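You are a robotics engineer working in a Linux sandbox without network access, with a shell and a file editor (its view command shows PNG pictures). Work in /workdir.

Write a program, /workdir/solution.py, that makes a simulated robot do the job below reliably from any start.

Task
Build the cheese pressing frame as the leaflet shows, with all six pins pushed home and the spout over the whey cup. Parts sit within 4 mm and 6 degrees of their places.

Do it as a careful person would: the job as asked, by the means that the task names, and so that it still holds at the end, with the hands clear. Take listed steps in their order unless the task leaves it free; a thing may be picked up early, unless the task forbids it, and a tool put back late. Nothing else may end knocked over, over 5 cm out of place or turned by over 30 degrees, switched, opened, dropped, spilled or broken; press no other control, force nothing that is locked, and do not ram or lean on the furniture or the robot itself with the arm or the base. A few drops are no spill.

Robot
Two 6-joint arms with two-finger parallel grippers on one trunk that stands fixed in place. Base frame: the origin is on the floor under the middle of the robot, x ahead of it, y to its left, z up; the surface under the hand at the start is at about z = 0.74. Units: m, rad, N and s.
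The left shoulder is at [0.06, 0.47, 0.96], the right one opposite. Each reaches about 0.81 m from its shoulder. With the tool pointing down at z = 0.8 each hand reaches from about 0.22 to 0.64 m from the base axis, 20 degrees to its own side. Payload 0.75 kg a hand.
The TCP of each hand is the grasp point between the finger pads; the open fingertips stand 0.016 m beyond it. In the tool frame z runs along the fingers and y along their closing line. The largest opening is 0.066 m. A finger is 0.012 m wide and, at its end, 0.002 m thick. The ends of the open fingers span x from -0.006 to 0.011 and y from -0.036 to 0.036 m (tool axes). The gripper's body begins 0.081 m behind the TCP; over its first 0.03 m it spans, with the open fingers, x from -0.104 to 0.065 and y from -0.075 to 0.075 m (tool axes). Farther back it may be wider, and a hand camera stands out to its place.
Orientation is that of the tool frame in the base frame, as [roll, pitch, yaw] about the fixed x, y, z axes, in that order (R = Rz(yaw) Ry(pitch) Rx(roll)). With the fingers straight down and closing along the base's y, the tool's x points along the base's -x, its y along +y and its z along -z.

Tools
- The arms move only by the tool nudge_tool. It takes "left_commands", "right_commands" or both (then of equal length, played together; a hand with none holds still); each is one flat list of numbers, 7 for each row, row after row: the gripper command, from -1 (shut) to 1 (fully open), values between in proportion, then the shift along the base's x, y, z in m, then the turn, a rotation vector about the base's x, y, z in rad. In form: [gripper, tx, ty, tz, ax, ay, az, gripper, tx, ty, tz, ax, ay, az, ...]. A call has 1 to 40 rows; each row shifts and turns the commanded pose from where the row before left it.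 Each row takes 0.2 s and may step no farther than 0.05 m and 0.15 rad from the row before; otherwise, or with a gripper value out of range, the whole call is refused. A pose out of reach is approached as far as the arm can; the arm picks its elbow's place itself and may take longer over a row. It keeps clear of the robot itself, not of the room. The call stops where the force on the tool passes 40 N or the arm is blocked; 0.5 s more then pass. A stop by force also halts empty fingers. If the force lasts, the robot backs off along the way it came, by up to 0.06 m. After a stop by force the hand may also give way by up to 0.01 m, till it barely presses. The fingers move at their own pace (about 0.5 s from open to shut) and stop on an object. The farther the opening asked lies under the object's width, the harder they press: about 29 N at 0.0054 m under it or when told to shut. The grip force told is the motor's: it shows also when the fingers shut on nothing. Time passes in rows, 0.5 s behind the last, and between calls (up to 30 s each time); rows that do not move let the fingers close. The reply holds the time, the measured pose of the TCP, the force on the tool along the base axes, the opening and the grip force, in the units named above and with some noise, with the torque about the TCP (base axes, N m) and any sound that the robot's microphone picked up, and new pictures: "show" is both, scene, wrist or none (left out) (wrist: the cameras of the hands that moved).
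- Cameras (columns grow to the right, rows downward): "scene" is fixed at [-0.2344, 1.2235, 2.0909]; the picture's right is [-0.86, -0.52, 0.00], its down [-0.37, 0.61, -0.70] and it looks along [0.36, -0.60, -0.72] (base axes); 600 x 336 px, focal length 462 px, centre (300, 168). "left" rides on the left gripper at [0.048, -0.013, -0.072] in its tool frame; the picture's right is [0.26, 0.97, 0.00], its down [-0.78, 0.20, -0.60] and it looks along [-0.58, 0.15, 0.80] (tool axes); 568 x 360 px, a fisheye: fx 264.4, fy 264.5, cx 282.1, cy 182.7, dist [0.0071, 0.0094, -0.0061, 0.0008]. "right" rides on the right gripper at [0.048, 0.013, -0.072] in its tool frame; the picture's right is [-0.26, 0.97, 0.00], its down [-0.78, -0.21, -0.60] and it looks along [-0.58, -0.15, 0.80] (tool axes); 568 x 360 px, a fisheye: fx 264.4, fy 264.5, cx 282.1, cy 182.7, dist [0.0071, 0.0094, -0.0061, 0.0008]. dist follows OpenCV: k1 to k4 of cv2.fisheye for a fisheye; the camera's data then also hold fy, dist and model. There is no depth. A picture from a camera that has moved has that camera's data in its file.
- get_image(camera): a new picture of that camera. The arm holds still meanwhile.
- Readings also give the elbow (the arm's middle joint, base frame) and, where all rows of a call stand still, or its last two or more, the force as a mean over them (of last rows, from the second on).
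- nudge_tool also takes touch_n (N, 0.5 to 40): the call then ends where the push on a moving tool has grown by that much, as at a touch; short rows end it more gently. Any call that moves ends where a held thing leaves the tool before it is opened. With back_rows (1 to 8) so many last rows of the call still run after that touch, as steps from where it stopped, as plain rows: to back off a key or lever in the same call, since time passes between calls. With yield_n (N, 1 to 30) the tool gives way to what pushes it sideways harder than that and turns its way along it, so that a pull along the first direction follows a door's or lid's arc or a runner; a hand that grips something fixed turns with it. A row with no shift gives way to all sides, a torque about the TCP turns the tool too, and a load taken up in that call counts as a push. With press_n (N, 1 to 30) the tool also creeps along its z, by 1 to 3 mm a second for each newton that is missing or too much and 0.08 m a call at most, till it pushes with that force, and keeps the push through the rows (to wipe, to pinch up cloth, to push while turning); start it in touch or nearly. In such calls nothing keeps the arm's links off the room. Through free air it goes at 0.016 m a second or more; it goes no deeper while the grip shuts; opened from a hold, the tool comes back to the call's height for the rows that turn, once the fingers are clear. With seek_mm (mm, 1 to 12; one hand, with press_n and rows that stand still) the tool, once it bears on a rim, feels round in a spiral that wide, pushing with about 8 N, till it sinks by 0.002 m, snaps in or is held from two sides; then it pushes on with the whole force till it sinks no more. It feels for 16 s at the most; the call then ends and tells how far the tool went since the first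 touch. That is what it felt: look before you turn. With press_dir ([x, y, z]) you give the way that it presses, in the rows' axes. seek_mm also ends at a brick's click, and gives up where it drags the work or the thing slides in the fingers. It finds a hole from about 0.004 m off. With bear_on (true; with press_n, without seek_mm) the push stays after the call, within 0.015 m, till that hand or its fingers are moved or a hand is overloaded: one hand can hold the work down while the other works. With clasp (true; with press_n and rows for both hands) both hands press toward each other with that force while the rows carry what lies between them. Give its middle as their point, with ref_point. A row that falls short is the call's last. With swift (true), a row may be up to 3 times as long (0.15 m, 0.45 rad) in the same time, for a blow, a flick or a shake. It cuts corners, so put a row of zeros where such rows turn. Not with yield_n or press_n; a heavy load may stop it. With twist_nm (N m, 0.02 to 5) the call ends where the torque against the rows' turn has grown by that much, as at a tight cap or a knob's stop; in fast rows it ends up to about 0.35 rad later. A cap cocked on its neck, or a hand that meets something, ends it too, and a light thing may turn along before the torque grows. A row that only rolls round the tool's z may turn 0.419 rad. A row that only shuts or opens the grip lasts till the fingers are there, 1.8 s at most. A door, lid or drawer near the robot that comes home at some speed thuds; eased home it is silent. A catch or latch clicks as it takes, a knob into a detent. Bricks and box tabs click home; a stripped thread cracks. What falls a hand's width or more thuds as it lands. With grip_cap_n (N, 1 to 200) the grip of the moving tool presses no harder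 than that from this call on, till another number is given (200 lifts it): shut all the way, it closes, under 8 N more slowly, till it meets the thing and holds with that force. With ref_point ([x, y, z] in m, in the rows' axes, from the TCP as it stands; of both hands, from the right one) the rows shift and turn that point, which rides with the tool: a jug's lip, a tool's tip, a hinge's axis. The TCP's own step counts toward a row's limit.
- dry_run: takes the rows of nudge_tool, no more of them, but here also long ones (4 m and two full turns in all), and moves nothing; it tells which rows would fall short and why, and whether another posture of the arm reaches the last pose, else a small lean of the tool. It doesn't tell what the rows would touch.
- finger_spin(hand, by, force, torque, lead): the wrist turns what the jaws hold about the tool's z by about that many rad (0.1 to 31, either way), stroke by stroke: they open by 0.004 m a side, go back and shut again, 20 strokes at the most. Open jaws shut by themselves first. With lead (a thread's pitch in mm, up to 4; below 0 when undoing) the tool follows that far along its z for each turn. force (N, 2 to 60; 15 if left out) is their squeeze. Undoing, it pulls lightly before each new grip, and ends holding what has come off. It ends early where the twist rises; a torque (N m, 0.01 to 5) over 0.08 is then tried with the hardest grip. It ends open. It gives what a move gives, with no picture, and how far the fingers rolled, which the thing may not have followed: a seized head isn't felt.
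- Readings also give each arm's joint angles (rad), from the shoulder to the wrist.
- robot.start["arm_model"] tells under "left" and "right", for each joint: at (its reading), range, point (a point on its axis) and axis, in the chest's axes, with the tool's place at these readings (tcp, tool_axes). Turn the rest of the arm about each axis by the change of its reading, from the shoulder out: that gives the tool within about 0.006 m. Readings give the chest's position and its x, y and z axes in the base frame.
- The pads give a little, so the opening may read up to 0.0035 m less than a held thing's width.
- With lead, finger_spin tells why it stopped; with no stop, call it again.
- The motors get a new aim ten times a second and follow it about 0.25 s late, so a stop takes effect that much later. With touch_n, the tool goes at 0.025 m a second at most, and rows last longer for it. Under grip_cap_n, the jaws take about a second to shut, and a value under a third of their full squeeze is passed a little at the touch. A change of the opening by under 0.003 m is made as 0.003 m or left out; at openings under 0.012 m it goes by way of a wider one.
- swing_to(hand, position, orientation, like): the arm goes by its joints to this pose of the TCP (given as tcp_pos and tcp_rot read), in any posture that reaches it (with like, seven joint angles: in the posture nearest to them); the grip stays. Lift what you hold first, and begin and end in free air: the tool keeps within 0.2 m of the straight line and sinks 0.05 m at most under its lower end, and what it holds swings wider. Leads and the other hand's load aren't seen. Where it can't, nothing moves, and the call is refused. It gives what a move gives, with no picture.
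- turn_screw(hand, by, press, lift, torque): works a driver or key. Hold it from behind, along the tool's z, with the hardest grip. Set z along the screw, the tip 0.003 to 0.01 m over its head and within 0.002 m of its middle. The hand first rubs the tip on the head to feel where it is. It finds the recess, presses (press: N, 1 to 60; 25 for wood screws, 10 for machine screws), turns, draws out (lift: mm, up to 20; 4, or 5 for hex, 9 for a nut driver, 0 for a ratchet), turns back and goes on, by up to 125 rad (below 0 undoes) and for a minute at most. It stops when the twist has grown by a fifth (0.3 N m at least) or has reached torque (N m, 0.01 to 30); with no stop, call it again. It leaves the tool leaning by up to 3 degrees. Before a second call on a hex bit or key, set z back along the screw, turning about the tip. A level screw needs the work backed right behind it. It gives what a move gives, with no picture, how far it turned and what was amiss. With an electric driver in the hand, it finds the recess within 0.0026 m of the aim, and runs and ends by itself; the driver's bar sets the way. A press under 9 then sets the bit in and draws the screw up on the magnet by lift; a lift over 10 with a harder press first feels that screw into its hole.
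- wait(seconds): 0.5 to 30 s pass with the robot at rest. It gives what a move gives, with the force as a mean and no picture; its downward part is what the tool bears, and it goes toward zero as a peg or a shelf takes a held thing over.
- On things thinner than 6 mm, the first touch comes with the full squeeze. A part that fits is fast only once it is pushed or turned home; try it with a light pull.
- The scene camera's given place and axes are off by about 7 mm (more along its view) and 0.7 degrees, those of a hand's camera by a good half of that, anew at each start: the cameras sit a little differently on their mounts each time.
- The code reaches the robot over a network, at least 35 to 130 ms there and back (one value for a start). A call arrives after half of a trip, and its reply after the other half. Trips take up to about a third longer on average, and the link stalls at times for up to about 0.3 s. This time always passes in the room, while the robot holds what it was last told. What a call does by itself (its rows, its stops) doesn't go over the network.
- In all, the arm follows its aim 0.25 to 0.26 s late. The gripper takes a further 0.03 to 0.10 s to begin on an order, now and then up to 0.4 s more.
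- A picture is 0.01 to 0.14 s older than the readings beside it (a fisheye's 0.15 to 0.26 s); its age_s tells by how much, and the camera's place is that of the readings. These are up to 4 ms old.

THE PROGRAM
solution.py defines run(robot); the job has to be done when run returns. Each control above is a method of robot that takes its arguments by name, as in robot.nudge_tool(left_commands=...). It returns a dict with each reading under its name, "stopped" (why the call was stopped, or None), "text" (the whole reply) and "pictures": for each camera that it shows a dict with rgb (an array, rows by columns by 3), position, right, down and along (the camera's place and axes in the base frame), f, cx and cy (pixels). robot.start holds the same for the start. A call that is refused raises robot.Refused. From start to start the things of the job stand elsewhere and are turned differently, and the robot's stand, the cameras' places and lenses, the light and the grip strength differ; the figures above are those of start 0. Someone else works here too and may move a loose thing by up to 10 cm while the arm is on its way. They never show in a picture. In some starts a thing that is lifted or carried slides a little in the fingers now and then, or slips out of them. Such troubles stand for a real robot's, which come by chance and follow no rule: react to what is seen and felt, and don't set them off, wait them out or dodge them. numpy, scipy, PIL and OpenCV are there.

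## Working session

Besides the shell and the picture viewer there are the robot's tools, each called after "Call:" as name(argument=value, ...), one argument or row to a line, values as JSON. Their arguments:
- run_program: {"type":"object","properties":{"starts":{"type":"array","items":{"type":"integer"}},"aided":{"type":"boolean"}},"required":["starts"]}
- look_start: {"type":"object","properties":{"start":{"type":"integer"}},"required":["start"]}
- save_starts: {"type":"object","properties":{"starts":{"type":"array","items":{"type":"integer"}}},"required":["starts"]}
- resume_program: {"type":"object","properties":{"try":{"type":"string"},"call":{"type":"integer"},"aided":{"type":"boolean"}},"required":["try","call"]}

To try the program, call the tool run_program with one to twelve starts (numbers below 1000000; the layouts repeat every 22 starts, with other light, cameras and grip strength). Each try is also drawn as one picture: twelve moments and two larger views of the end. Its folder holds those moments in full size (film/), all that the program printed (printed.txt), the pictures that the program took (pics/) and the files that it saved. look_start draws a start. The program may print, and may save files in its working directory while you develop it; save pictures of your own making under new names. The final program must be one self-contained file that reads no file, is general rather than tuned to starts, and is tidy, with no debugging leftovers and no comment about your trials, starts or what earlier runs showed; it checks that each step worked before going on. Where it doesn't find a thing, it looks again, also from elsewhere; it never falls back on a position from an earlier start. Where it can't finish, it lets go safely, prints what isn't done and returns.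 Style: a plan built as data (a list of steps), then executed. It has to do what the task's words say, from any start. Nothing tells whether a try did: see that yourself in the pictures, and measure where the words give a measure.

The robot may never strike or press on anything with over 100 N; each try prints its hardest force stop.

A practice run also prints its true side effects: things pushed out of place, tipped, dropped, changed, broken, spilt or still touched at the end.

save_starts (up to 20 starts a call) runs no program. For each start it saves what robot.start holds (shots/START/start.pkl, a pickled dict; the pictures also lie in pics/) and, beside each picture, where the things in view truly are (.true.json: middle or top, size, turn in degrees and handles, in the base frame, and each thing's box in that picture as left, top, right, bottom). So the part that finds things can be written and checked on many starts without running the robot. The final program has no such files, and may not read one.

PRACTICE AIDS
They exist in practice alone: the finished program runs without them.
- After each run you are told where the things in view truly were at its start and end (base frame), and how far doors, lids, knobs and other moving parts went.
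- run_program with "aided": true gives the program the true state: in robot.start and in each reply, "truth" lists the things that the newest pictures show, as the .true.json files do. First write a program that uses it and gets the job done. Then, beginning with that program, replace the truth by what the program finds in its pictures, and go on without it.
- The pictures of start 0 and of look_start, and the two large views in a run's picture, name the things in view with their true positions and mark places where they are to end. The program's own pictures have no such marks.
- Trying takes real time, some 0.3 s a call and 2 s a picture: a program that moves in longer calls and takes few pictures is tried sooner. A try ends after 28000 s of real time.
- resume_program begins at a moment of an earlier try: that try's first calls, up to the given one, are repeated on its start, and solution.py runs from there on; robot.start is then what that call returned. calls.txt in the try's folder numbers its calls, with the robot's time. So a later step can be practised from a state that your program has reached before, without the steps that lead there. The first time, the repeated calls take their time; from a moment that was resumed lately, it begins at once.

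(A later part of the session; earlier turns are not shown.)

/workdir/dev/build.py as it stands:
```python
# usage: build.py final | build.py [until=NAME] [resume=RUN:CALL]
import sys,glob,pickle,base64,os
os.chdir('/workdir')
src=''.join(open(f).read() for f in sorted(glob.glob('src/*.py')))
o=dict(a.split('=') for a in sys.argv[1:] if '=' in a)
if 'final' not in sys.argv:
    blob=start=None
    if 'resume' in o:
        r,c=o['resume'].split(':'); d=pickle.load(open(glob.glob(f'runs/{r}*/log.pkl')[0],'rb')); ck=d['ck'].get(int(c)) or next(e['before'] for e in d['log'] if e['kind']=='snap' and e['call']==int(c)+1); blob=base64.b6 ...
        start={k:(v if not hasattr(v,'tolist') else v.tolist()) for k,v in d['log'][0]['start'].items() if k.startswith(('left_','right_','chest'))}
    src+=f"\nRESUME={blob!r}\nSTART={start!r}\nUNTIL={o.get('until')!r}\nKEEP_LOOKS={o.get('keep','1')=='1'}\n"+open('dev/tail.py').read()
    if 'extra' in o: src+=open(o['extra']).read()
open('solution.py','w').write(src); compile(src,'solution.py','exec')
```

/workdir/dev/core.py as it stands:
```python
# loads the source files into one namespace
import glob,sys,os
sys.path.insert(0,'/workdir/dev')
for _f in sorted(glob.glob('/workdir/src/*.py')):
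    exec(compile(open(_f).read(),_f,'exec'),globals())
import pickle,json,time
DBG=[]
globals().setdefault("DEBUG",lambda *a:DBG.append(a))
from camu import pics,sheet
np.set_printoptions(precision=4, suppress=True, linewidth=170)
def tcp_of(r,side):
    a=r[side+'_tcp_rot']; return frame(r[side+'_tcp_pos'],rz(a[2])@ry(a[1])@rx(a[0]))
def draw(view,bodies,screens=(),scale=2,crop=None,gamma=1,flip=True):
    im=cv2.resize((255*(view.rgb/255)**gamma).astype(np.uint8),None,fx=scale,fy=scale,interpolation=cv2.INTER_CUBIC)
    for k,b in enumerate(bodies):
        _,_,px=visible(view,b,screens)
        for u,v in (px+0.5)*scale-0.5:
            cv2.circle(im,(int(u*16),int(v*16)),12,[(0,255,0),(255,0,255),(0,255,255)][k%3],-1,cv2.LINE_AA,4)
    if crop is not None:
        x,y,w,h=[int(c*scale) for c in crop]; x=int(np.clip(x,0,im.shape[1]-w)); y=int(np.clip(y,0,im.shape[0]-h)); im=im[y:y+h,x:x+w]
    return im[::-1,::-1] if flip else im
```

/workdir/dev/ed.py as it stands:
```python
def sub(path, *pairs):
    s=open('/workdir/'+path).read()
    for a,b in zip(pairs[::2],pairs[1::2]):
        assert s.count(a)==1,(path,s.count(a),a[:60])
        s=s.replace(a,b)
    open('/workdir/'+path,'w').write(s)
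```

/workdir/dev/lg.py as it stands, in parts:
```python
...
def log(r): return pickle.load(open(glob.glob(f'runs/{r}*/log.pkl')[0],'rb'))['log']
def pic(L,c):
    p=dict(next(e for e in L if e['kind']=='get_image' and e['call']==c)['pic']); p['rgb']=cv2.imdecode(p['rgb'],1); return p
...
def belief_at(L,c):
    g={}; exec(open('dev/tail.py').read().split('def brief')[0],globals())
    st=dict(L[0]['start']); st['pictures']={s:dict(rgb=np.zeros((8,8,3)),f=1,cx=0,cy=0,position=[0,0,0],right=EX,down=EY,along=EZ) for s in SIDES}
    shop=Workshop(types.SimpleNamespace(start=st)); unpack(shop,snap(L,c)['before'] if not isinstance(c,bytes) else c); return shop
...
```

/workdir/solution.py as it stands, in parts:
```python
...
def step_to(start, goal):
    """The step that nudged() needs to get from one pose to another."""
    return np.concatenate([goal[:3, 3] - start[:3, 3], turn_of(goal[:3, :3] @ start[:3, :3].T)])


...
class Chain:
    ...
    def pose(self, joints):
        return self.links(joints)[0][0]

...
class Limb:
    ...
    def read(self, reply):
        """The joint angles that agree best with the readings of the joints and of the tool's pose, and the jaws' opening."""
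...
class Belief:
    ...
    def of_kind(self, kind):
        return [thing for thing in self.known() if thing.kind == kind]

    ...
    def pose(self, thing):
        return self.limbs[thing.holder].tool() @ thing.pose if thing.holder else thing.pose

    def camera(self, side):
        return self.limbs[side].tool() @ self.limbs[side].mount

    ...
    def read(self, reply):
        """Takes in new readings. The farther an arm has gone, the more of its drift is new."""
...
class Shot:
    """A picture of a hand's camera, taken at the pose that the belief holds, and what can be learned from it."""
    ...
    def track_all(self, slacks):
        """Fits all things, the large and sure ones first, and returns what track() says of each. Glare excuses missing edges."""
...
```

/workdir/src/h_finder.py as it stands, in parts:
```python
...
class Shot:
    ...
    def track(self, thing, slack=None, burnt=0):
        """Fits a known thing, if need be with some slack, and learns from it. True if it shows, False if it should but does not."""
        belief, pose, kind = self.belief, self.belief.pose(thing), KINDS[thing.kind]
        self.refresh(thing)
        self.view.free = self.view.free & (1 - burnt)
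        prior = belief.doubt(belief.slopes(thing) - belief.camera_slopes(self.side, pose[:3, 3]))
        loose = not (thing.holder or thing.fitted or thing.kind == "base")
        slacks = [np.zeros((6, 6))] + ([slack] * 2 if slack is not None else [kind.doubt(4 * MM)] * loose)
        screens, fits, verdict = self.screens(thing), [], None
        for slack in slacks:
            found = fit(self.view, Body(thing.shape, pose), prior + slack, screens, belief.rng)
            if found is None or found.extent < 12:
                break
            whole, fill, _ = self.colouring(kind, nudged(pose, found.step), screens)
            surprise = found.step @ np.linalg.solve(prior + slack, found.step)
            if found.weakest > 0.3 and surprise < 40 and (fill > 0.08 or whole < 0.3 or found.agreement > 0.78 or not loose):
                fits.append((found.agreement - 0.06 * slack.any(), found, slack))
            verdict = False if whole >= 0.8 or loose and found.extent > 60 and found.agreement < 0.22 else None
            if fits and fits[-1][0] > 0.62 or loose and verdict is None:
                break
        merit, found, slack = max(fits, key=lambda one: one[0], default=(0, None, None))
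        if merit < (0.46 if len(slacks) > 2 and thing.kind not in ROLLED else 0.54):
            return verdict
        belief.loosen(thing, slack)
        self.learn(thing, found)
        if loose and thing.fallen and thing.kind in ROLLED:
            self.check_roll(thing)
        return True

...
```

View /workdir/v/a.png

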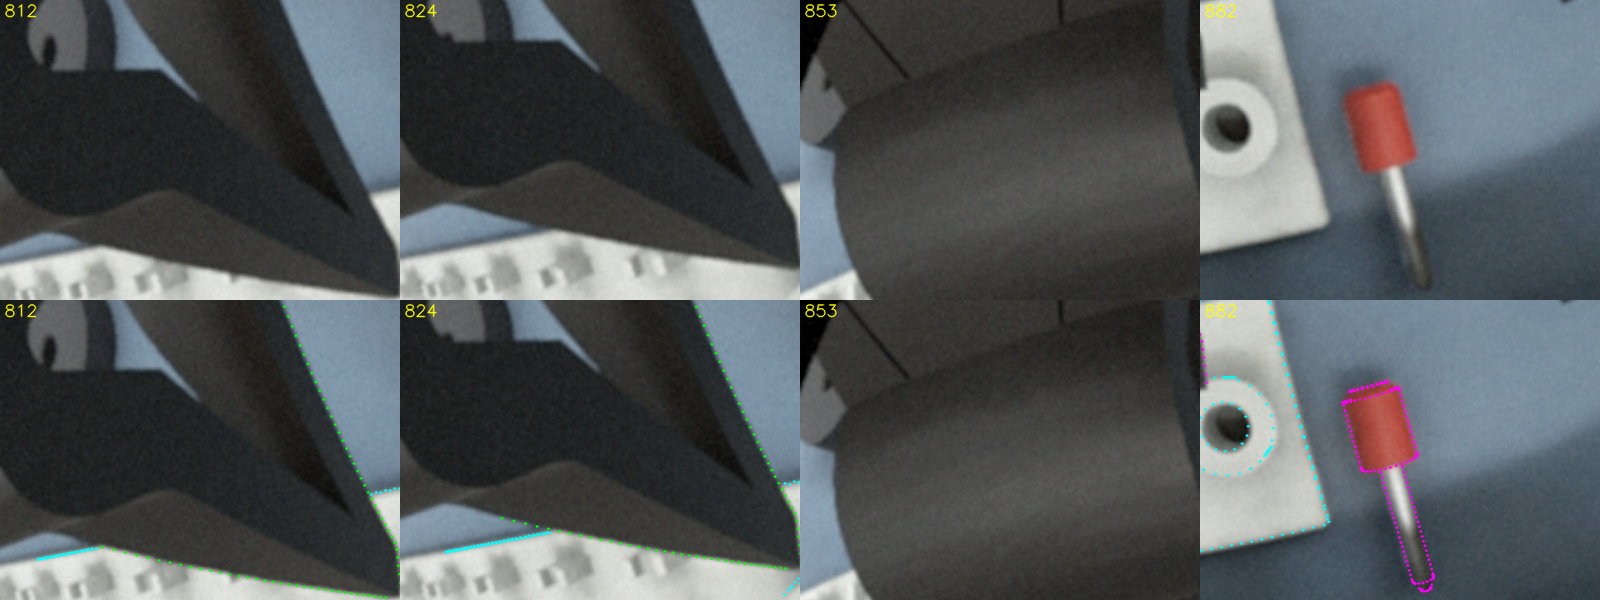

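```bash
cd /workdir; cat > /tmp/e6.py <<'E'
import sys; sys.path.insert(0,'/workdir/dev')
from ed import sub
sub('src/h_finder.py',
'''            if found.weakest > 0.3 and surprise < 40 and (fill > 0.08 or whole < 0.3 or found.agreement > 0.78 or not loose):
                fits.append((found.agreement - 0.06 * slack.any(), found, slack))
''','''            grace = 0.1 * (loose and thing.kind == "pin" and fill > 0.6)    # in a shadow, little shows of it but the red knob
            if found.weakest + grace > 0.3 and surprise < 40 and (fill > 0.08 or whole < 0.3 or found.agreement > 0.78 or not loose):
                fits.append((found.agreement + grace - 0.06 * slack.any(), found, slack))
''')
E
python /tmp/e6.py; awk 'length>140' src/*.py; bash dev/tr.sh 080_start77 248 319 | grep -v -E "travel_to|glide|/take" | cut -c1-120 | head -60; bash dev/tr.sh 080_start72 431 569 | grep -v -E "travel_to|glide|/take" | cut -c1-120 | head -75
```

```text
248 look r 12 dtool [0.8 0.2 0.]
248 review -> True off[-0.8 0.3 0.2] rot[-0. -2.7 -0.4] h0.9
248 ==== STEP cup call 248
248 next_move cup -> move cup 0.4 
248 take cup left c0.0+0.0 w43 gap63 z[0 21 -98] x[0 -98 -21] at[0 2 27]
254 look l 4 dtool [0. -0.3 0.6]
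257 look l 3 dtool [0. -0.4 -0.3]
259 steer err[-0.5 0.1 -0.7 0.3 0.4 -0.3]
260 steer err[0.3 -1.4 -0.2 0. 0.3 -0.2]
261 jaws 0.0m 42.5
263 look l 3 held:True dtool [-0.2 -0.1 -0.1] dheld [-0.2 0.2 0.2 0.3 -0.3 -0.]
266 look l 4 held:True dtool [0.2 0.1 1.5] dheld [-0.1 0.1 0.1 -0. 0. 0.]
268 look l 4 held:True dtool [-0.1 0. 0.1] dheld [0.1 -0. -0. -0. 0.1 0.]
269 steer err[-1.9 0.2 0.4 -0.1 -0.6 -0.3]
270 steer err[0.5 -0. -0.2 -0.4 -0.9 -0.2]
271 steer err[0.4 0.7 -0.7 -0.4 -0.9 -0.3]
272 steer err[0.3 0.8 -0.9 -0.4 -0.9 -0.3]
273 steer err[-0.9 0.6 -1.6 -0.4 -0.8 -0.4]
274 steer err[-0.2 -0.5 0.6 -0.1 -0.6 -0.4]
275 push 1.5N err[-0.1 -0.4 4.6 -0.2 0.2 0.1]
276 push 2.5N err[-0.4 -0.3 1. -0.1 0.2 0.1]
276 slide -1.0m -> 3.0m 
277 look l 5 held:True dtool [0.1 -0.2 0.1] dheld [3.1 0.1 -2.8 -0.9 12.8 0.6]
279 /enter !! Setback('the cup does not go in')
279 /fit !! Setback('the cup does not go in')
279 SETBACK the cup does not go in
280 jaws 0.0m 42.5
280 ==== STEP cup call 280
280 next_move cup -> move cup 2.0 via [33. 42. 74.] 
280 put cup [33. 42. 74.]
284 look l 2 held:True dtool [0.2 0. -0.6] dheld [-1.4 0. 0.7 0.1 -1.5 0.]
286 push 0.7N err[1.6 -0.4 0.5 -0.2 -0.1 0.4]
290 look l 2 dtool [-0.4 -0.5 0.2]
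290 ==== STEP cup call 290
290 next_move cup -> move cup 0.4 
290 take cup left c0.0+0.0 w43 gap63 z[0 21 -98] x[0 98 21] at[0 -5 26]
294 look l 6 dtool [0.3 0.4 -0.5]
297 look l 3 dtool [0. 0. -0.2]
299 steer err[-1.1 -0.7 0.4 0.4 0.6 0.]
300 steer err[-0.1 0.1 -0.6 0.3 0.6 0.]
301 jaws 0.0m 42.5
303 look l 3 held:True dtool [0.3 -0. -0.2] dheld [0.1 0.3 -0.4 -0.4 -0.4 -0.1]
306 look l 4 held:True dtool [0.1 -0.5 0.3] dheld [0. 0. -0.1 -0.1 0.1 -0.]
308 look l 4 held:True dtool [0.1 0.1 -0.2] dheld [-0. -0. -0. 0. 0. 0.]
309 steer err[1. -0.1 -0.3 0.1 0.2 0.]
310 steer err[0. -1. 1.1 -0. 0.1 -0.]
311 steer err[-0.4 0.9 -0.7 0.1 0. 0.1]
312 steer err[-0. 0.2 1.1 0.4 0.3 -0.1]
313 push 1.5N err[-0.2 0.2 1.2 -0.1 -0.1 -0.2]
313 slide -1.0m -> 0.2m 
314 look l 3 held:True dtool [-0.3 -0.2 0.1] dheld [-0. 0. -0.1 -0.1 -0.3 -0.]
316 look l 3 held:True dtool [-0.1 0.1 -0.] dheld [0. 0. 0. -0.1 -0. -0.]
319 look l 11 dtool [0.3 0.1 -0.3]
319 review -> True off[-0.3 -0.1 -0.1] rot[-0.6 0.3 0.] h-0.1
319 ==== STEP dish call 319
319 next_move dish -> move dish 1.1 
319 take dish right c0.0+0.7 w4 gap24 z[43 25 -87] x[75 43 50] at[-32 37 24]
431 look l 8 dtool [-0.3 -0.4 -0.]
431 review -> True off[-0.7 0.4 0.1] rot[0.5 -0.1 -0.] h0.1
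431 ==== STEP guide bar call 431
431 gauge 
434 look l 13 -pin dtool [-0.4 -0.5 -0.9]
436 look l 15 dtool [-0.3 -0.3 -0.2]
436 gauge 
438 look l 8 -pin dtool [-0.1 -0.4 -0.4]
440 look l 10 dtool [-0.2 -0.3 0.1]
440 next_move guide bar -> move guide bar 0.1 
440 take guide bar left c0.0+0.1 w38 gap58 z[0 -21 -98] x[0 -98 21] at[0 27 18]
442 look l 2 dtool [0.4 -0.5 -0.1]
445 look l 2 dtool [0.3 -0. 0.1]
447 steer err[-1.6 0.7 -0.7 -0.2 -0.1 0.1]
448 steer err[-2.1 -0.4 -1. -0.2 0.3 -0.2]
449 steer err[0.5 -0.1 -0.4 -0.2 0.1 -0.2]
450 jaws 0.0m 37.1
452 look l 2 held:True dtool [-0. 0. -0.] dheld [0. 0.2 0. -0.9 -0.2 -0.1]
455 look l 9 held:True dtool [-0.5 -0.3 0.4] dheld [-0. 0.1 0.2 -0.1 -0.1 -0.]
458 look l 8 held:True dtool [-0. -0.7 -0.1] dheld [-0.2 0. -0. 0.1 0. 0.]
460 look l 5 -tall post held:True dtool [0. -0.2 -0.3] dheld [0.1 -0. -0. -0. -0. -0.]
462 look l 8 held:True dtool [0.1 0.1 0.4] dheld [0.1 -0. -0. -0. -0. 0.]
463 steer err[0.6 0.1 1.1 0.3 0.5 0.2]
464 steer err[0.4 0.1 0.4 0.1 0.2 0.4]
465 steer err[0.2 -0.2 -0.5 -0. 0.1 0.4]
466 look l 9 held:True dtool [-0.5 -0.4 0.1] dheld [-0. -0. 0. 0. -0. 0.]
467 steer err[-0.5 -0.5 -0.8 0.1 0.1 0.1]
467 dip 
468 steer err[-0.1 -0.7 0.9 0.1 -0. 0.1]
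469 steer err[0.2 -0.7 2.1 0.1 -0.1 0.]
470 steer err[0.2 -0.6 2. 0.1 -0.1 0.]
471 steer err[0.3 -0.7 1.9 0. -0.1 0.1]
472 look l 9 -plunger held:True dtool [0.1 0.1 0.] dheld [-1.3 -0.1 2. 0.2 -6.6 -0.]
476 look l 7 held:True dtool [-0. -0.3 0.] dheld [-0.1 0. 0.2 0. -0.3 0.1]
478 look l 6 -tall post held:True dtool [0.1 -0.3 0.3] dheld [0.1 -0. -0.1 0. 0.1 -0.]
480 look l 9 held:True dtool [-0.3 -0.1 0.5] dheld [-0. 0. 0. -0. -0. -0.]
481 steer err[0.8 -0.7 1.7 0.4 0.2 0.1]
482 steer err[-0.9 0.4 -1. 0.5 0.3 0.2]
483 steer err[-0.2 1. -0.9 0.4 0.1 0.2]
484 steer err[0. 0.4 -1.1 0.3 -0. 0.2]
485 look l 10 held:True dtool [-0. 0.3 0.3] dheld [0. -0. -0. 0. 0. 0.]
486 steer err[-0. 0. -0.8 0.5 -0.2 0.]
486 dip 
487 steer err[-0.2 -0. 1.9 0.6 -0.1 0.]
488 steer err[0.2 -0.3 3.2 0.6 -0.1 0.1]
489 steer err[0.3 -0.8 0.5 0.5 -0.2 0.]
490 steer err[0.6 -1. 0.4 0.4 -0.4 0.]
491 look l 9 held:True dtool [-0.3 -0. -0.1] dheld [-2.4 0. 2.4 0.1 -8.9 0.2]
493 /enter !! Setback('the guide bar does not go in')
493 /fit !! Setback('the guide bar does not go in')
493 SETBACK the guide bar does not go in
494 jaws 0.0m 37.1
494 ==== STEP guide bar call 494
494 next_move guide bar -> move guide bar 1.7 via [55.5 45.5 74.] 
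494 put guide bar [55.5 45.5 74.]
498 look l 1 held:True dtool [-0. 0. -0.] dheld [-0.1 0. 0.3 0.1 -0.5 0.2]
500 push 0.7N err[4.4 -1.7 2.1 -0.3 -1.2 0.]
504 look l 2 dtool [0.3 -0. 0.7]
504 ==== STEP guide bar call 504
504 gauge 
507 look l 13 dtool [-0.2 -0.1 -0.7]
509 look l 12 dtool [0.1 -0.1 -0.1]
509 gauge 
511 look l 8 -pin dtool [-0.1 -0.7 0.1]
513 look l 10 dtool [-0.1 -0.1 0.1]
513 next_move guide bar -> move guide bar 0.1 
513 take guide bar left c0.0+0.1 w38 gap58 z[0 -21 -98] x[0 -98 21] at[0 27 18]
516 look l 3 dtool [0.8 -0.3 0.3]
519 look l 2 dtool [-0.1 0.4 0.2]
521 steer err[-1. -0.4 -0.4 0. -1.1 0.]
522 steer err[-0.6 0.3 0.2 0.1 -0.9 0.2]
523 jaws 0.0m 37.1
525 look l 1 held:True dtool [-0. -0. -0.1] dheld [0. 0.3 -0.2 -0.4 -0.1 0.4]
528 look l 9 held:True dtool [0. 0.2 0.5] dheld [-0. 0. 0.1 -0.1 -0.1 -0.1]
531 look l 7 held:True dtool [-0.1 -0.5 -0.3] dheld [-0.4 0. 0.1 -0. 0. -0.]
```

```bash
cd /workdir; cat > /tmp/t7.py <<'E'
import sys,time; sys.path.insert(0,'/workdir/dev')
from lg import *
L=log('080_start83')
for c in (812,824,833,853,872):
    shop=belief_at(L,c); b=shop.belief; cam=b.camera('right')[:3,3]
    t=min(b.of_kind('pin'),key=lambda t:np.linalg.norm(t.pose[:3,3]-cam)); p=t.pose.copy(); r=Shot(b,'right',pic(L,c)).track_all({})
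    print(c,r[t],np.round(step_to(p,t.pose)*[1e3,1e3,1e3,57,57,57],1))
E
cd dev; python /tmp/t7.py; cd ..; for r in runs/080_*; do stat -c '%y %s' $r/log.pkl | cut -c12-19,36-; done; df -h /workdir | tail -1; python dev/build.py; python -c "import ast;ast.parse(open('solution.py').read())"
```

```text
812 True [-0.3 -0.2 -0.1 -0.1  0.  -0.3]
824 True [-0.1 -0.5 -0.5 -0.6 -1.   1. ]
833 True [-0.2  0.2  0.  -0.   1.2  0.4]
853 True [ 0.   0.7  0.1 -0.3  0.2 -2.2]
872 True [-0.   0.1 -0.1 -0.2 -0.3 -0.2]
05:12:25 135883272
05:17:54 141151084
05:13:27 119223296
05:02:04 113589319
05:20:02 149987897
/dev/vda        252G  8.9G   73G  11% /
```

Call:
run_program(
  starts=[42,43,102,88,112,91,92,126,84,85],
)

```text
start 42: the program ran to its end; ended at 2529 s after 1117 calls; force stops 0; side effects: none; picture: runs/081_start42/film.png
truly, at the start (base frame, m): tall post middle [0.523, 0.455, 0.753], turned 88.0 degrees; short post middle [0.469, 0.442, 0.753], turned 90.0 degrees; spouted dish middle [0.515, -0.118, 0.754], turned -1.0 degrees; baby cheese mould middle [0.588, -0.245, 0.77], turned 177.0 degrees; blue follower middle [0.34, -0.073, 0.755], turned 109.0 degrees; guide bar middle [0.389, 0.365, 0.749], turned -101.0 degrees; forked plunger middle [0.236, 0.446, 0.75], turned -103.0 degrees; press lever middle [0.473, 0.129, 0.751], turned 88.0 degrees; weight peg middle [0.486, -0.368, 0.78], turned -91.0 degrees; knobbed pin middle [0.23, 0.216, 0.748], turned 146.0 degrees; knobbed pin middle [0.545, 0.05, 0.748], turned -120.0 degrees; knobbed pin middle [0.372, -0.182, 0.748], turned 7.0 degrees; knobbed pin middle [0.269, 0.158, 0.748], turned 102.0 degrees; knobbed pin middle [0.284, -0.256, 0.75], turned 69.0 degrees; knobbed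 pin middle [0.415, -0.345, 0.748], turned -162.0 degrees; large iron weight middle [0.384, -0.281, 0.748], turned 76.0 degrees
truly, at the end (base frame, m): tall post middle [0.38, 0.183, 0.859], turned 90.0 degrees; short post middle [0.38, 0.014, 0.838], turned 90.0 degrees; spouted dish middle [0.362, 0.098, 0.775], turned -90.0 degrees; baby cheese mould middle [0.38, 0.098, 0.794], turned -110.0 degrees; blue follower middle [0.38, 0.099, 0.821], turned 130.0 degrees; guide bar middle [0.38, 0.097, 0.885], turned -90.0 degrees; forked plunger middle [0.381, 0.097, 0.895], turned 90.0 degrees; press lever middle [0.381, 0.063, 0.937], turned -90.0 degrees; weight peg middle [0.38, -0.056, 0.968], turned -75.0 degrees; knobbed pin middle [0.371, 0.185, 0.783], turned -91.0 degrees; knobbed pin middle [0.378, 0.181, 0.942], turned -89.0 degrees; knobbed pin middle [0.378, 0.183, 0.903], turned -91.0 degrees; knobbed pin middle [0.378, 0.096, 0.939], turned -86.0 degrees; knobbed pin middle [0.378, 0.013, 0.902], turned -89.0 degrees; knobbed pin middle [0.372, 0.014, 0.782], turned -86.0 degrees; large iron weight middle [0.38, -0.056, 0.954], turned -13.0 degrees
calls 1117 pics 261 real 3701 s, in calls 3251 s; shortpost@55 tallpost@86 rightsock@116 leftsocke@177 cup@209 dish@236 mould@269 follower@296 guidebar@328 guidebar@361 rightbarp@442 leftbarpi@494 plunger@548 plunger@570 lever@610 lever@631 pivotpin@687 pivotpin@709 pivotpin@734 pivotpin@757 plungerpi@819 plungerpi@841 peg@874 largeweig@906 middlingw@949 smallweig@990 recheck@1031

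start 43: the program ran to its end; ended at 2365 s after 1072 calls; force stops 0; side effects: none; picture: runs/081_start43/film.png
truly, at the start (base frame, m): tall post middle [0.564, 0.454, 0.753], turned 83.0 degrees; short post middle [0.51, 0.506, 0.753], turned 91.0 degrees; spouted dish middle [0.563, -0.067, 0.754], turned -48.0 degrees; baby cheese mould middle [0.629, -0.225, 0.77], turned -110.0 degrees; blue follower middle [0.308, 0.349, 0.755], turned 75.0 degrees; guide bar middle [0.446, 0.592, 0.749], turned -95.0 degrees; forked plunger middle [0.388, 0.592, 0.75], turned -88.0 degrees; press lever middle [0.51, 0.179, 0.751], turned -86.0 degrees; weight peg middle [0.389, -0.21, 0.78], turned -84.0 degrees; knobbed pin middle [0.605, 0.131, 0.748], turned -143.0 degrees; knobbed pin middle [0.346, 0.18, 0.754], turned 7.0 degrees; knobbed pin middle [0.376, -0.12, 0.748], turned -176.0 degrees; knobbed pin middle [0.27, 0.11, 0.748], turned -176.0 degrees; knobbed pin middle [0.43, -0.024, 0.748], turned 165.0 degrees; knobbed pin middle [0.239, -0.108, 0.751], turned -137.0 degrees; large iron weight middle [0.4, 0.015, 0.748], turned -129.0 degrees
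truly, at the end (base frame, m): tall post middle [0.43, 0.283, 0.859], turned 90.0 degrees; short post middle [0.43, 0.114, 0.838], turned 90.0 degrees; spouted dish middle [0.413, 0.199, 0.775], turned -90.0 degrees; baby cheese mould middle [0.431, 0.199, 0.794], turned 56.0 degrees; blue follower middle [0.432, 0.2, 0.821], turned -66.0 degrees; guide bar middle [0.43, 0.197, 0.885], turned -90.0 degrees; forked plunger middle [0.431, 0.197, 0.895], turned 90.0 degrees; press lever middle [0.43, 0.163, 0.937], turned -90.0 degrees; weight peg middle [0.43, 0.044, 0.968], turned -144.0 degrees; knobbed pin middle [0.427, 0.282, 0.903], turned -92.0 degrees; knobbed pin middle [0.428, 0.114, 0.902], turned -78.0 degrees; knobbed pin middle [0.421, 0.286, 0.783], turned 90.0 degrees; knobbed pin middle [0.422, 0.115, 0.782], turned -89.0 degrees; knobbed pin middle [0.429, 0.196, 0.939], turned -89.0 degrees; large iron weight middle [0.43, 0.046, 0.954], turned 119.0 degrees; middling iron weight middle [0.43, 0.043, 0.97], turned -137.0 degrees
calls 1072 pics 249 real 3466 s, in calls 3069 s; shortpost@54 tallpost@86 rightsock@118 leftsocke@152 cup@205 cup@228 dish@257 dish@281 mould@319 mould@342 follower@373 guidebar@406 rightbarp@468 leftbarpi@520 plunger@552 lever@584 lever@608 pivotpin@688 pivotpin@712 pivotpin@733 plungerpi@792 plungerpi@816 peg@851 largeweig@882 middlingw@925 smallweig@965 recheck@1002

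start 102: the program ran to its end; ended at 2426 s after 1130 calls; force stops 0; side effects: none; picture: runs/081_start102/film.png
truly, at the start (base frame, m): tall post middle [0.647, 0.479, 0.753], turned 97.0 degrees; short post middle [0.54, 0.475, 0.753], turned 111.0 degrees; spouted dish middle [0.514, -0.047, 0.754], turned 6.0 degrees; baby cheese mould middle [0.53, -0.276, 0.77], turned -94.0 degrees; blue follower middle [0.361, -0.017, 0.755], turned 95.0 degrees; guide bar middle [0.447, 0.411, 0.749], turned -85.0 degrees; forked plunger middle [0.309, 0.416, 0.75], turned -58.0 degrees; press lever middle [0.528, 0.206, 0.751], turned 92.0 degrees; weight peg middle [0.45, -0.292, 0.78], turned -61.0 degrees; knobbed pin middle [0.237, 0.134, 0.748], turned 16.0 degrees; knobbed pin middle [0.37, -0.207, 0.748], turned 143.0 degrees; knobbed pin middle [0.264, -0.314, 0.748], turned 104.0 degrees; knobbed pin middle [0.63, -0.167, 0.748], turned -150.0 degrees; knobbed pin middle [0.296, -0.099, 0.75], turned 68.0 degrees; knobbed pin middle [0.384, -0.293, 0.748], turned 119.0 degrees; large iron weight middle [0.627, -0.254, 0.748], turned -45.0 degrees
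truly, at the end (base frame, m): tall post middle [0.43, 0.233, 0.859], turned 91.0 degrees; short post middle [0.43, 0.064, 0.838], turned 89.0 degrees; spouted dish middle [0.413, 0.15, 0.775], turned -90.0 degrees; baby cheese mould middle [0.432, 0.15, 0.794], turned 153.0 degrees; blue follower middle [0.432, 0.15, 0.821], turned -125.0 degrees; guide bar middle [0.431, 0.147, 0.885], turned -90.0 degrees; forked plunger middle [0.431, 0.147, 0.895], turned 90.0 degrees; press lever middle [0.431, 0.112, 0.937], turned -90.0 degrees; weight peg middle [0.431, -0.007, 0.968], turned -126.0 degrees; knobbed pin middle [0.422, 0.235, 0.783], turned -90.0 degrees; knobbed pin middle [0.428, 0.063, 0.902], turned -93.0 degrees; knobbed pin middle [0.428, 0.233, 0.903], turned -91.0 degrees; knobbed pin middle [0.429, 0.146, 0.939], turned -90.0 degrees; knobbed pin middle [0.421, 0.065, 0.782], turned -89.0 degrees; knobbed pin middle [0.428, 0.23, 0.942], turned -89.0 degrees; large iron weight middle [0.431, -0.007, 0.954], turned 27.0 degrees
tall post: the left arm cannot reach
dish: the dish is not in its place
calls 1130 pics 271 real 3508 s, in calls 2695 s; shortpost@51 tallpost@84 tallpost@91 tallpost@115 rightsock@148 leftsocke@183 cup@218 dish@246 dish@270 dish@308 mould@340 mould@363 follower@394 guidebar@425 rightbarp@506 leftbarpi@555 leftbarpi@577 plunger@614 lever@644 lever@666 pivotpin@713 pivotpin@736 pivotpin@760 pivotpin@784 plungerpi@826 plungerpi@850 peg@885 largeweig@919 middlingw@961 smallweig@1045 recheck@1085

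start 88: the program did not end by itself; ended at 40 s after 15 calls; force stops 0; side effects: none; picture: runs/081_start88/film.png
truly, at the start (base frame, m): tall post middle [0.635, 0.468, 0.753], turned 73.0 degrees; short post middle [0.543, 0.527, 0.753], turned 86.0 degrees; spouted dish middle [0.581, -0.124, 0.754], turned -11.0 degrees; baby cheese mould middle [0.631, -0.345, 0.77], turned -77.0 degrees; blue follower middle [0.457, -0.01, 0.755], turned -85.0 degrees; guide bar middle [0.437, 0.454, 0.749], turned -80.0 degrees; forked plunger middle [0.335, 0.548, 0.75], turned -122.0 degrees; press lever middle [0.61, 0.177, 0.751], turned -105.0 degrees; weight peg middle [0.397, -0.353, 0.78], turned 82.0 degrees; knobbed pin middle [0.287, 0.0, 0.755], turned -89.0 degrees; knobbed pin middle [0.329, 0.238, 0.748], turned 38.0 degrees; knobbed pin middle [0.399, -0.244, 0.748], turned -2.0 degrees; knobbed pin middle [0.447, -0.211, 0.748], turned -70.0 degrees; knobbed pin middle [0.429, -0.284, 0.748], turned -7.0 degrees; knobbed pin middle [0.481, -0.338, 0.748], turned 39.0 degrees; large iron weight middle [0.443, -0.126, 0.748], turned 128.0 degrees
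truly, at the end (base frame, m): tall post middle [0.635, 0.468, 0.753], turned 73.0 degrees; short post middle [0.543, 0.527, 0.753], turned 86.0 degrees; spouted dish middle [0.581, -0.124, 0.754], turned -11.0 degrees; baby cheese mould middle [0.631, -0.345, 0.77], turned -77.0 degrees; blue follower middle [0.457, -0.01, 0.755], turned -85.0 degrees; guide bar middle [0.437, 0.454, 0.749], turned -80.0 degrees; forked plunger middle [0.335, 0.548, 0.75], turned -122.0 degrees; press lever middle [0.61, 0.177, 0.751], turned -105.0 degrees; weight peg middle [0.397, -0.353, 0.78], turned 82.0 degrees; knobbed pin middle [0.287, 0.0, 0.755], turned -89.0 degrees; knobbed pin middle [0.329, 0.238, 0.748], turned 38.0 degrees; knobbed pin middle [0.399, -0.244, 0.748], turned -2.0 degrees; knobbed pin middle [0.447, -0.211, 0.748], turned -70.0 degrees; knobbed pin middle [0.429, -0.284, 0.748], turned -7.0 degrees; large iron weight middle [0.443, -0.126, 0.748], turned 128.0 degrees; middling iron weight middle [0.362, 0.066, 0.748], turned -175.0 degrees

start 112: the program ran to its end; ended at 2649 s after 1267 calls; force stops 0; side effects: none; picture: runs/081_start112/film.png
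truly, at the start (base frame, m): tall post middle [0.606, 0.474, 0.753], turned 91.0 degrees; short post middle [0.56, 0.532, 0.753], turned 90.0 degrees; spouted dish middle [0.573, -0.068, 0.754], turned -10.0 degrees; baby cheese mould middle [0.611, -0.221, 0.77], turned -92.0 degrees; blue follower middle [0.387, -0.328, 0.755], turned -49.0 degrees; guide bar middle [0.495, 0.478, 0.749], turned -84.0 degrees; forked plunger middle [0.392, 0.46, 0.75], turned -96.0 degrees; press lever middle [0.589, 0.212, 0.751], turned -95.0 degrees; weight peg middle [0.464, -0.003, 0.78], turned 136.0 degrees; knobbed pin middle [0.286, 0.0, 0.752], turned -127.0 degrees; knobbed pin middle [0.246, -0.117, 0.748], turned -42.0 degrees; knobbed pin middle [0.419, 0.075, 0.761], turned -125.0 degrees; knobbed pin middle [0.487, -0.253, 0.748], turned -45.0 degrees; knobbed pin middle [0.501, -0.18, 0.753], turned 65.0 degrees; knobbed pin middle [0.454, -0.09, 0.761], turned 10.0 degrees; large iron weight middle [0.438, -0.07, 0.748], turned -84.0 degrees
truly, at the end (base frame, m): tall post middle [0.48, 0.283, 0.859], turned 90.0 degrees; short post middle [0.48, 0.114, 0.838], turned 90.0 degrees; spouted dish middle [0.463, 0.199, 0.775], turned -90.0 degrees; baby cheese mould middle [0.481, 0.199, 0.794], turned -5.0 degrees; blue follower middle [0.482, 0.2, 0.821], turned -106.0 degrees; guide bar middle [0.481, 0.197, 0.885], turned -90.0 degrees; forked plunger middle [0.481, 0.197, 0.895], turned 90.0 degrees; press lever middle [0.482, 0.161, 0.937], turned -90.0 degrees; weight peg middle [0.482, 0.043, 0.967], turned 82.0 degrees; knobbed pin middle [0.478, 0.113, 0.902], turned -86.0 degrees; knobbed pin middle [0.48, 0.195, 0.939], turned -92.0 degrees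; knobbed pin middle [0.478, 0.28, 0.943], turned -90.0 degrees; knobbed pin middle [0.471, 0.115, 0.782], turned -89.0 degrees; knobbed pin middle [0.472, 0.285, 0.783], turned -90.0 degrees; large iron weight middle [0.482, 0.044, 0.954], turned -153.0 degrees; middling iron weight middle [0.482, 0.042, 0.97], turned 171.0 degrees
lever: the lever does not go in
calls 1267 pics 295 real 3974 s, in calls 3669 s; shortpost@68 tallpost@99 rightsock@129 leftsocke@163 leftsocke@185 cup@221 dish@248 dish@271 dish@292 dish@318 mould@353 mould@376 follower@406 follower@430 guidebar@461 rightbarp@520 leftbarpi@552 leftbarpi@575 plunger@610 lever@640 lever@804 lever@813 pivotpin@912 pivotpin@935 pivotpin@955 plungerpi@995 plungerpi@1017 peg@1051 largeweig@1082 largeweig@1100 middlingw@1139 smallweig@1179 recheck@1219

start 91: the program ran to its end; ended at 2386 s after 1119 calls; force stops 0; side effects: none; picture: runs/081_start91/film.png
truly, at the start (base frame, m): tall post middle [0.697, 0.375, 0.753], turned 92.0 degrees; short post middle [0.607, 0.325, 0.753], turned 127.0 degrees; spouted dish middle [0.608, -0.133, 0.754], turned -6.0 degrees; baby cheese mould middle [0.676, -0.318, 0.77], turned -26.0 degrees; blue follower middle [0.452, -0.061, 0.755], turned -95.0 degrees; guide bar middle [0.468, 0.353, 0.749], turned -98.0 degrees; forked plunger middle [0.387, 0.437, 0.75], turned -72.0 degrees; press lever middle [0.612, 0.094, 0.751], turned 69.0 degrees; weight peg middle [0.412, -0.397, 0.78], turned -149.0 degrees; knobbed pin middle [0.325, -0.098, 0.756], turned -128.0 degrees; knobbed pin middle [0.368, -0.009, 0.748], turned -111.0 degrees; knobbed pin middle [0.352, -0.238, 0.756], turned -83.0 degrees; knobbed pin middle [0.369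, 0.068, 0.751], turned -122.0 degrees; knobbed pin middle [0.287, -0.237, 0.748], turned -173.0 degrees; knobbed pin middle [0.524, -0.306, 0.748], turned -90.0 degrees; large iron weight middle [0.462, -0.18, 0.748], turned -89.0 degrees
truly, at the end (base frame, m): tall post middle [0.48, 0.183, 0.859], turned 90.0 degrees; short post middle [0.48, 0.014, 0.838], turned 90.0 degrees; spouted dish middle [0.463, 0.098, 0.775], turned -88.0 degrees; baby cheese mould middle [0.481, 0.098, 0.794], turned 44.0 degrees; blue follower middle [0.481, 0.099, 0.821], turned 41.0 degrees; guide bar middle [0.481, 0.1, 0.885], turned -90.0 degrees; forked plunger middle [0.481, 0.099, 0.895], turned 90.0 degrees; press lever middle [0.482, 0.064, 0.937], turned -89.0 degrees; weight peg middle [0.484, -0.055, 0.967], turned 142.0 degrees; knobbed pin middle [0.48, 0.098, 0.939], turned -90.0 degrees; knobbed pin middle [0.472, 0.185, 0.783], turned -89.0 degrees; knobbed pin middle [0.471, 0.015, 0.782], turned -90.0 degrees; knobbed pin middle [0.478, 0.014, 0.902], turned -92.0 degrees; large iron weight middle [0.484, -0.054, 0.954], turned -168.0 degrees; middling iron weight middle [0.485, -0.056, 0.97], turned -95.0 degrees; small iron weight middle [0.485, -0.056, 0.986], turned -153.0 degrees
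left socket pin: the pin is not where it was
follower: the follower does not go in
pivot pin: the left arm was stopped: stopped in row 6 (left hand): the held thing left the tool; the commanded pose is now the measured one
calls 1119 pics 264 real 3406 s, in calls 2711 s; shortpost@64 tallpost@93 tallpost@115 rightsock@160 leftsocke@193 leftsocke@199 cup@237 dish@267 dish@290 mould@323 follower@357 follower@394 follower@406 guidebar@438 rightbarp@502 leftbarpi@536 leftbarpi@558 plunger@611 lever@641 lever@665 pivotpin@766 pivotpin@780 pivotpin@818 pivotpin@837 plungerpi@881 peg@915 largeweig@945 middlingw@990 smallweig@1033 recheck@1075

start 92: the program ran to its end; ended at 2646 s after 1187 calls; force stops 0; side effects: none; picture: runs/081_start92/film.png
truly, at the start (base frame, m): tall post middle [0.622, 0.377, 0.753], turned 78.0 degrees; short post middle [0.496, 0.315, 0.753], turned 69.0 degrees; spouted dish middle [0.578, -0.209, 0.754], turned 6.0 degrees; baby cheese mould middle [0.594, -0.483, 0.77], turned 137.0 degrees; blue follower middle [0.457, -0.167, 0.755], turned -84.0 degrees; guide bar middle [0.416, 0.354, 0.749], turned -90.0 degrees; forked plunger middle [0.305, 0.364, 0.75], turned -121.0 degrees; press lever middle [0.601, 0.063, 0.751], turned 127.0 degrees; weight peg middle [0.678, -0.355, 0.78], turned 128.0 degrees; knobbed pin middle [0.368, 0.089, 0.748], turned 147.0 degrees; knobbed pin middle [0.312, 0.061, 0.748], turned -19.0 degrees; knobbed pin middle [0.49, -0.331, 0.748], turned -107.0 degrees; knobbed pin middle [0.377, -0.038, 0.748], turned -71.0 degrees; knobbed pin middle [0.29, -0.156, 0.748], turned -173.0 degrees; knobbed pin middle [0.407, -0.498, 0.748], turned -65.0 degrees; large iron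 weight middle [0.467, -0.26, 0.748], turned -98.0 degrees
truly, at the end (base frame, m): tall post middle [0.48, 0.083, 0.859], turned 90.0 degrees; short post middle [0.48, -0.086, 0.838], turned 90.0 degrees; spouted dish middle [0.462, 0.0, 0.775], turned -88.0 degrees; baby cheese mould middle [0.48, 0.001, 0.794], turned -144.0 degrees; blue follower middle [0.48, 0.002, 0.821], turned -175.0 degrees; guide bar middle [0.48, -0.003, 0.885], turned -90.0 degrees; forked plunger middle [0.481, -0.004, 0.895], turned 90.0 degrees; press lever middle [0.481, -0.038, 0.937], turned -90.0 degrees; weight peg middle [0.482, -0.157, 0.968], turned -124.0 degrees; knobbed pin middle [0.478, 0.082, 0.903], turned -89.0 degrees; knobbed pin middle [0.477, -0.087, 0.902], turned -89.0 degrees; knobbed pin middle [0.479, -0.005, 0.939], turned -89.0 degrees; knobbed pin middle [0.477, 0.08, 0.942], turned -90.0 degrees; knobbed pin middle [0.472, -0.085, 0.782], turned -91.0 degrees; knobbed pin middle [0.472, 0.085, 0.783], turned -91.0 degrees; large iron weight middle [0.482, -0.157, 0.954], turned -124.0 degrees
guide bar: the guide bar does not go in
guide bar: there is no way to bring the guide bar
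guide bar: the left arm was stopped: stopped in row 4 (left hand): the held thing left the tool; the commanded pose is now the measured one
guide bar: the left arm was stopped: stopped in row 7 (left hand): the held thing left the tool; the commanded pose is now the measured one
calls 1187 pics 282 real 3644 s, in calls 3282 s; shortpost@46 tallpost@78 rightsock@116 leftsocke@160 cup@205 dish@238 mould@271 follower@299 guidebar@330 guidebar@395 guidebar@418 guidebar@452 guidebar@485 rightbarp@653 leftbarpi@703 plunger@737 lever@770 lever@794 pivotpin@851 pivotpin@869 plungerpi@909 peg@961 largeweig@991 middlingw@1033 smallweig@1075 recheck@1116

start 126: the program ran to its end; ended at 2241 s after 1041 calls; force stops 0; side effects: none; picture: runs/081_start126/film.png
truly, at the start (base frame, m): tall post middle [0.621, 0.54, 0.753], turned 80.0 degrees; short post middle [0.506, 0.423, 0.753], turned 66.0 degrees; spouted dish middle [0.575, -0.033, 0.754], turned 0.0 degrees; baby cheese mould middle [0.677, -0.286, 0.77], turned 79.0 degrees; blue follower middle [0.294, 0.148, 0.755], turned 179.0 degrees; guide bar middle [0.663, 0.286, 0.749], turned 92.0 degrees; forked plunger middle [0.29, 0.566, 0.75], turned -109.0 degrees; press lever middle [0.594, 0.201, 0.751], turned -85.0 degrees; weight peg middle [0.462, -0.214, 0.78], turned -88.0 degrees; knobbed pin middle [0.294, 0.232, 0.748], turned 21.0 degrees; knobbed pin middle [0.313, 0.3, 0.748], turned -120.0 degrees; knobbed pin middle [0.464, -0.032, 0.748], turned -157.0 degrees; knobbed pin middle [0.338, -0.285, 0.748], turned 124.0 degrees; knobbed pin middle [0.473, -0.276, 0.748], turned 71.0 degrees; knobbed pin middle [0.606, -0.212, 0.748], turned -75.0 degrees; large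 iron weight middle [0.683, -0.105, 0.748], turned 3.0 degrees
truly, at the end (base frame, m): tall post middle [0.48, 0.283, 0.859], turned 90.0 degrees; short post middle [0.48, 0.114, 0.838], turned 90.0 degrees; spouted dish middle [0.462, 0.2, 0.775], turned -90.0 degrees; baby cheese mould middle [0.48, 0.2, 0.794], turned 154.0 degrees; blue follower middle [0.481, 0.201, 0.821], turned 132.0 degrees; guide bar middle [0.481, 0.199, 0.885], turned 90.0 degrees; forked plunger middle [0.481, 0.198, 0.895], turned 90.0 degrees; press lever middle [0.481, 0.163, 0.937], turned -90.0 degrees; weight peg middle [0.481, 0.043, 0.967], turned -124.0 degrees; knobbed pin middle [0.471, 0.285, 0.783], turned -91.0 degrees; knobbed pin middle [0.478, 0.282, 0.903], turned -88.0 degrees; knobbed pin middle [0.478, 0.113, 0.902], turned -93.0 degrees; knobbed pin middle [0.478, 0.28, 0.942], turned -89.0 degrees; knobbed pin middle [0.471, 0.115, 0.782], turned -88.0 degrees; knobbed pin middle [0.479, 0.197, 0.939], turned -89.0 degrees; large iron weight middle [0.481, 0.043, 0.954], turned -15.0 degrees
calls 1041 pics 247 real 3309 s, in calls 2625 s; shortpost@59 tallpost@93 rightsock@125 leftsocke@161 cup@206 dish@232 dish@255 mould@290 mould@313 follower@347 guidebar@376 guidebar@406 rightbarp@466 leftbarpi@500 plunger@549 lever@582 pivotpin@637 pivotpin@660 pivotpin@681 plungerpi@742 plungerpi@765 peg@799 largeweig@828 largeweig@844 largeweig@861 middlingw@900 smallweig@941 recheck@978

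start 84: the program ran to its end; ended at 2265 s after 1024 calls; force stops 0; side effects: none; picture: runs/081_start84/film.png
truly, at the start (base frame, m): tall post middle [0.627, 0.472, 0.753], turned 59.0 degrees; short post middle [0.527, 0.485, 0.753], turned 87.0 degrees; spouted dish middle [0.553, -0.091, 0.754], turned -4.0 degrees; baby cheese mould middle [0.548, -0.341, 0.77], turned 110.0 degrees; blue follower middle [0.423, -0.026, 0.755], turned -102.0 degrees; guide bar middle [0.411, 0.463, 0.749], turned -89.0 degrees; forked plunger middle [0.334, 0.485, 0.75], turned -79.0 degrees; press lever middle [0.568, 0.161, 0.751], turned -75.0 degrees; weight peg middle [0.253, -0.075, 0.788], turned -95.0 degrees; knobbed pin middle [0.372, -0.184, 0.748], turned -32.0 degrees; knobbed pin middle [0.355, -0.051, 0.748], turned 179.0 degrees; knobbed pin middle [0.314, 0.155, 0.753], turned 68.0 degrees; knobbed pin middle [0.422, -0.278, 0.748], turned -125.0 degrees; knobbed pin middle [0.28, 0.077, 0.748], turned -91.0 degrees; knobbed pin middle [0.607, -0.189, 0.748], turned -84.0 degrees; large iron weight middle [0.375, -0.313, 0.748], turned -94.0 degrees
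truly, at the end (base frame, m): tall post middle [0.43, 0.233, 0.859], turned 90.0 degrees; short post middle [0.43, 0.064, 0.838], turned 90.0 degrees; spouted dish middle [0.413, 0.149, 0.775], turned -90.0 degrees; baby cheese mould middle [0.43, 0.15, 0.794], turned 7.0 degrees; blue follower middle [0.431, 0.15, 0.821], turned -97.0 degrees; guide bar middle [0.43, 0.147, 0.885], turned 90.0 degrees; forked plunger middle [0.431, 0.147, 0.895], turned 90.0 degrees; press lever middle [0.431, 0.112, 0.937], turned -90.0 degrees; weight peg middle [0.431, -0.007, 0.968], turned -66.0 degrees; knobbed pin middle [0.422, 0.234, 0.783], turned -89.0 degrees; knobbed pin middle [0.428, 0.064, 0.902], turned -87.0 degrees; knobbed pin middle [0.422, 0.065, 0.782], turned -89.0 degrees; large iron weight middle [0.43, -0.007, 0.954], turned -165.0 degrees; middling iron weight middle [0.431, -0.007, 0.97], turned -148.0 degrees; small iron weight middle [0.43, -0.008, 0.986], turned 139.0 degrees; whey cup middle [0.332, 0.149, 0.759], turned -169.0 degrees
calls 1024 pics 235 real 3292 s, in calls 3006 s; shortpost@48 tallpost@81 rightsock@114 leftsocke@146 cup@202 cup@224 dish@252 dish@277 mould@317 mould@340 follower@369 guidebar@398 rightbarp@460 leftbarpi@544 plunger@578 lever@620 pivotpin@663 pivotpin@687 pivotpin@707 plungerpi@766 peg@799 largeweig@830 middlingw@874 smallweig@919 recheck@958

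start 85: the program did not end by itself; ended at 113 s after 38 calls; force stops 0; side effects: none; picture: runs/081_start85/film.png
truly, at the start (base frame, m): tall post middle [0.608, 0.518, 0.753], turned 61.0 degrees; short post middle [0.51, 0.482, 0.753], turned 90.0 degrees; spouted dish middle [0.577, -0.003, 0.754], turned 14.0 degrees; baby cheese mould middle [0.545, -0.238, 0.77], turned -89.0 degrees; blue follower middle [0.433, -0.03, 0.755], turned 73.0 degrees; guide bar middle [0.435, 0.601, 0.749], turned 75.0 degrees; forked plunger middle [0.329, 0.531, 0.75], turned -106.0 degrees; press lever middle [0.582, 0.234, 0.751], turned 99.0 degrees; weight peg middle [0.256, -0.317, 0.78], turned 154.0 degrees; knobbed pin middle [0.426, -0.246, 0.748], turned 8.0 degrees; knobbed pin middle [0.296, 0.059, 0.748], turned 103.0 degrees; knobbed pin middle [0.289, 0.173, 0.748], turned -28.0 degrees; knobbed pin middle [0.361, -0.314, 0.748], turned 13.0 degrees; knobbed pin middle [0.22, -0.22, 0.748], turned 48.0 degrees; knobbed pin middle [0.38, -0.14, 0.748], turned 52.0 degrees; large iron weight middle [0.416, -0.121, 0.748], turned -85.0 degrees
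truly, at the end (base frame, m): tall post middle [0.608, 0.518, 0.753], turned 61.0 degrees; short post middle [0.51, 0.482, 0.753], turned 90.0 degrees; spouted dish middle [0.577, -0.003, 0.754], turned 14.0 degrees; baby cheese mould middle [0.545, -0.238, 0.77], turned -89.0 degrees; blue follower middle [0.433, -0.03, 0.755], turned 73.0 degrees; guide bar middle [0.435, 0.601, 0.749], turned 75.0 degrees; forked plunger middle [0.329, 0.531, 0.75], turned -106.0 degrees; press lever middle [0.582, 0.234, 0.751], turned 99.0 degrees; weight peg middle [0.256, -0.317, 0.78], turned 154.0 degrees; knobbed pin middle [0.426, -0.246, 0.748], turned 8.0 degrees; knobbed pin middle [0.296, 0.059, 0.748], turned 103.0 degrees; knobbed pin middle [0.289, 0.173, 0.748], turned -28.0 degrees; knobbed pin middle [0.361, -0.314, 0.748], turned 13.0 degrees; knobbed pin middle [0.22, -0.22, 0.748], turned 48.0 degrees; knobbed pin middle [0.38, -0.14, 0.748], turned 52.0 degrees; large iron weight middle [0.416, -0.121, 0.748], turned -85.0 degrees
```

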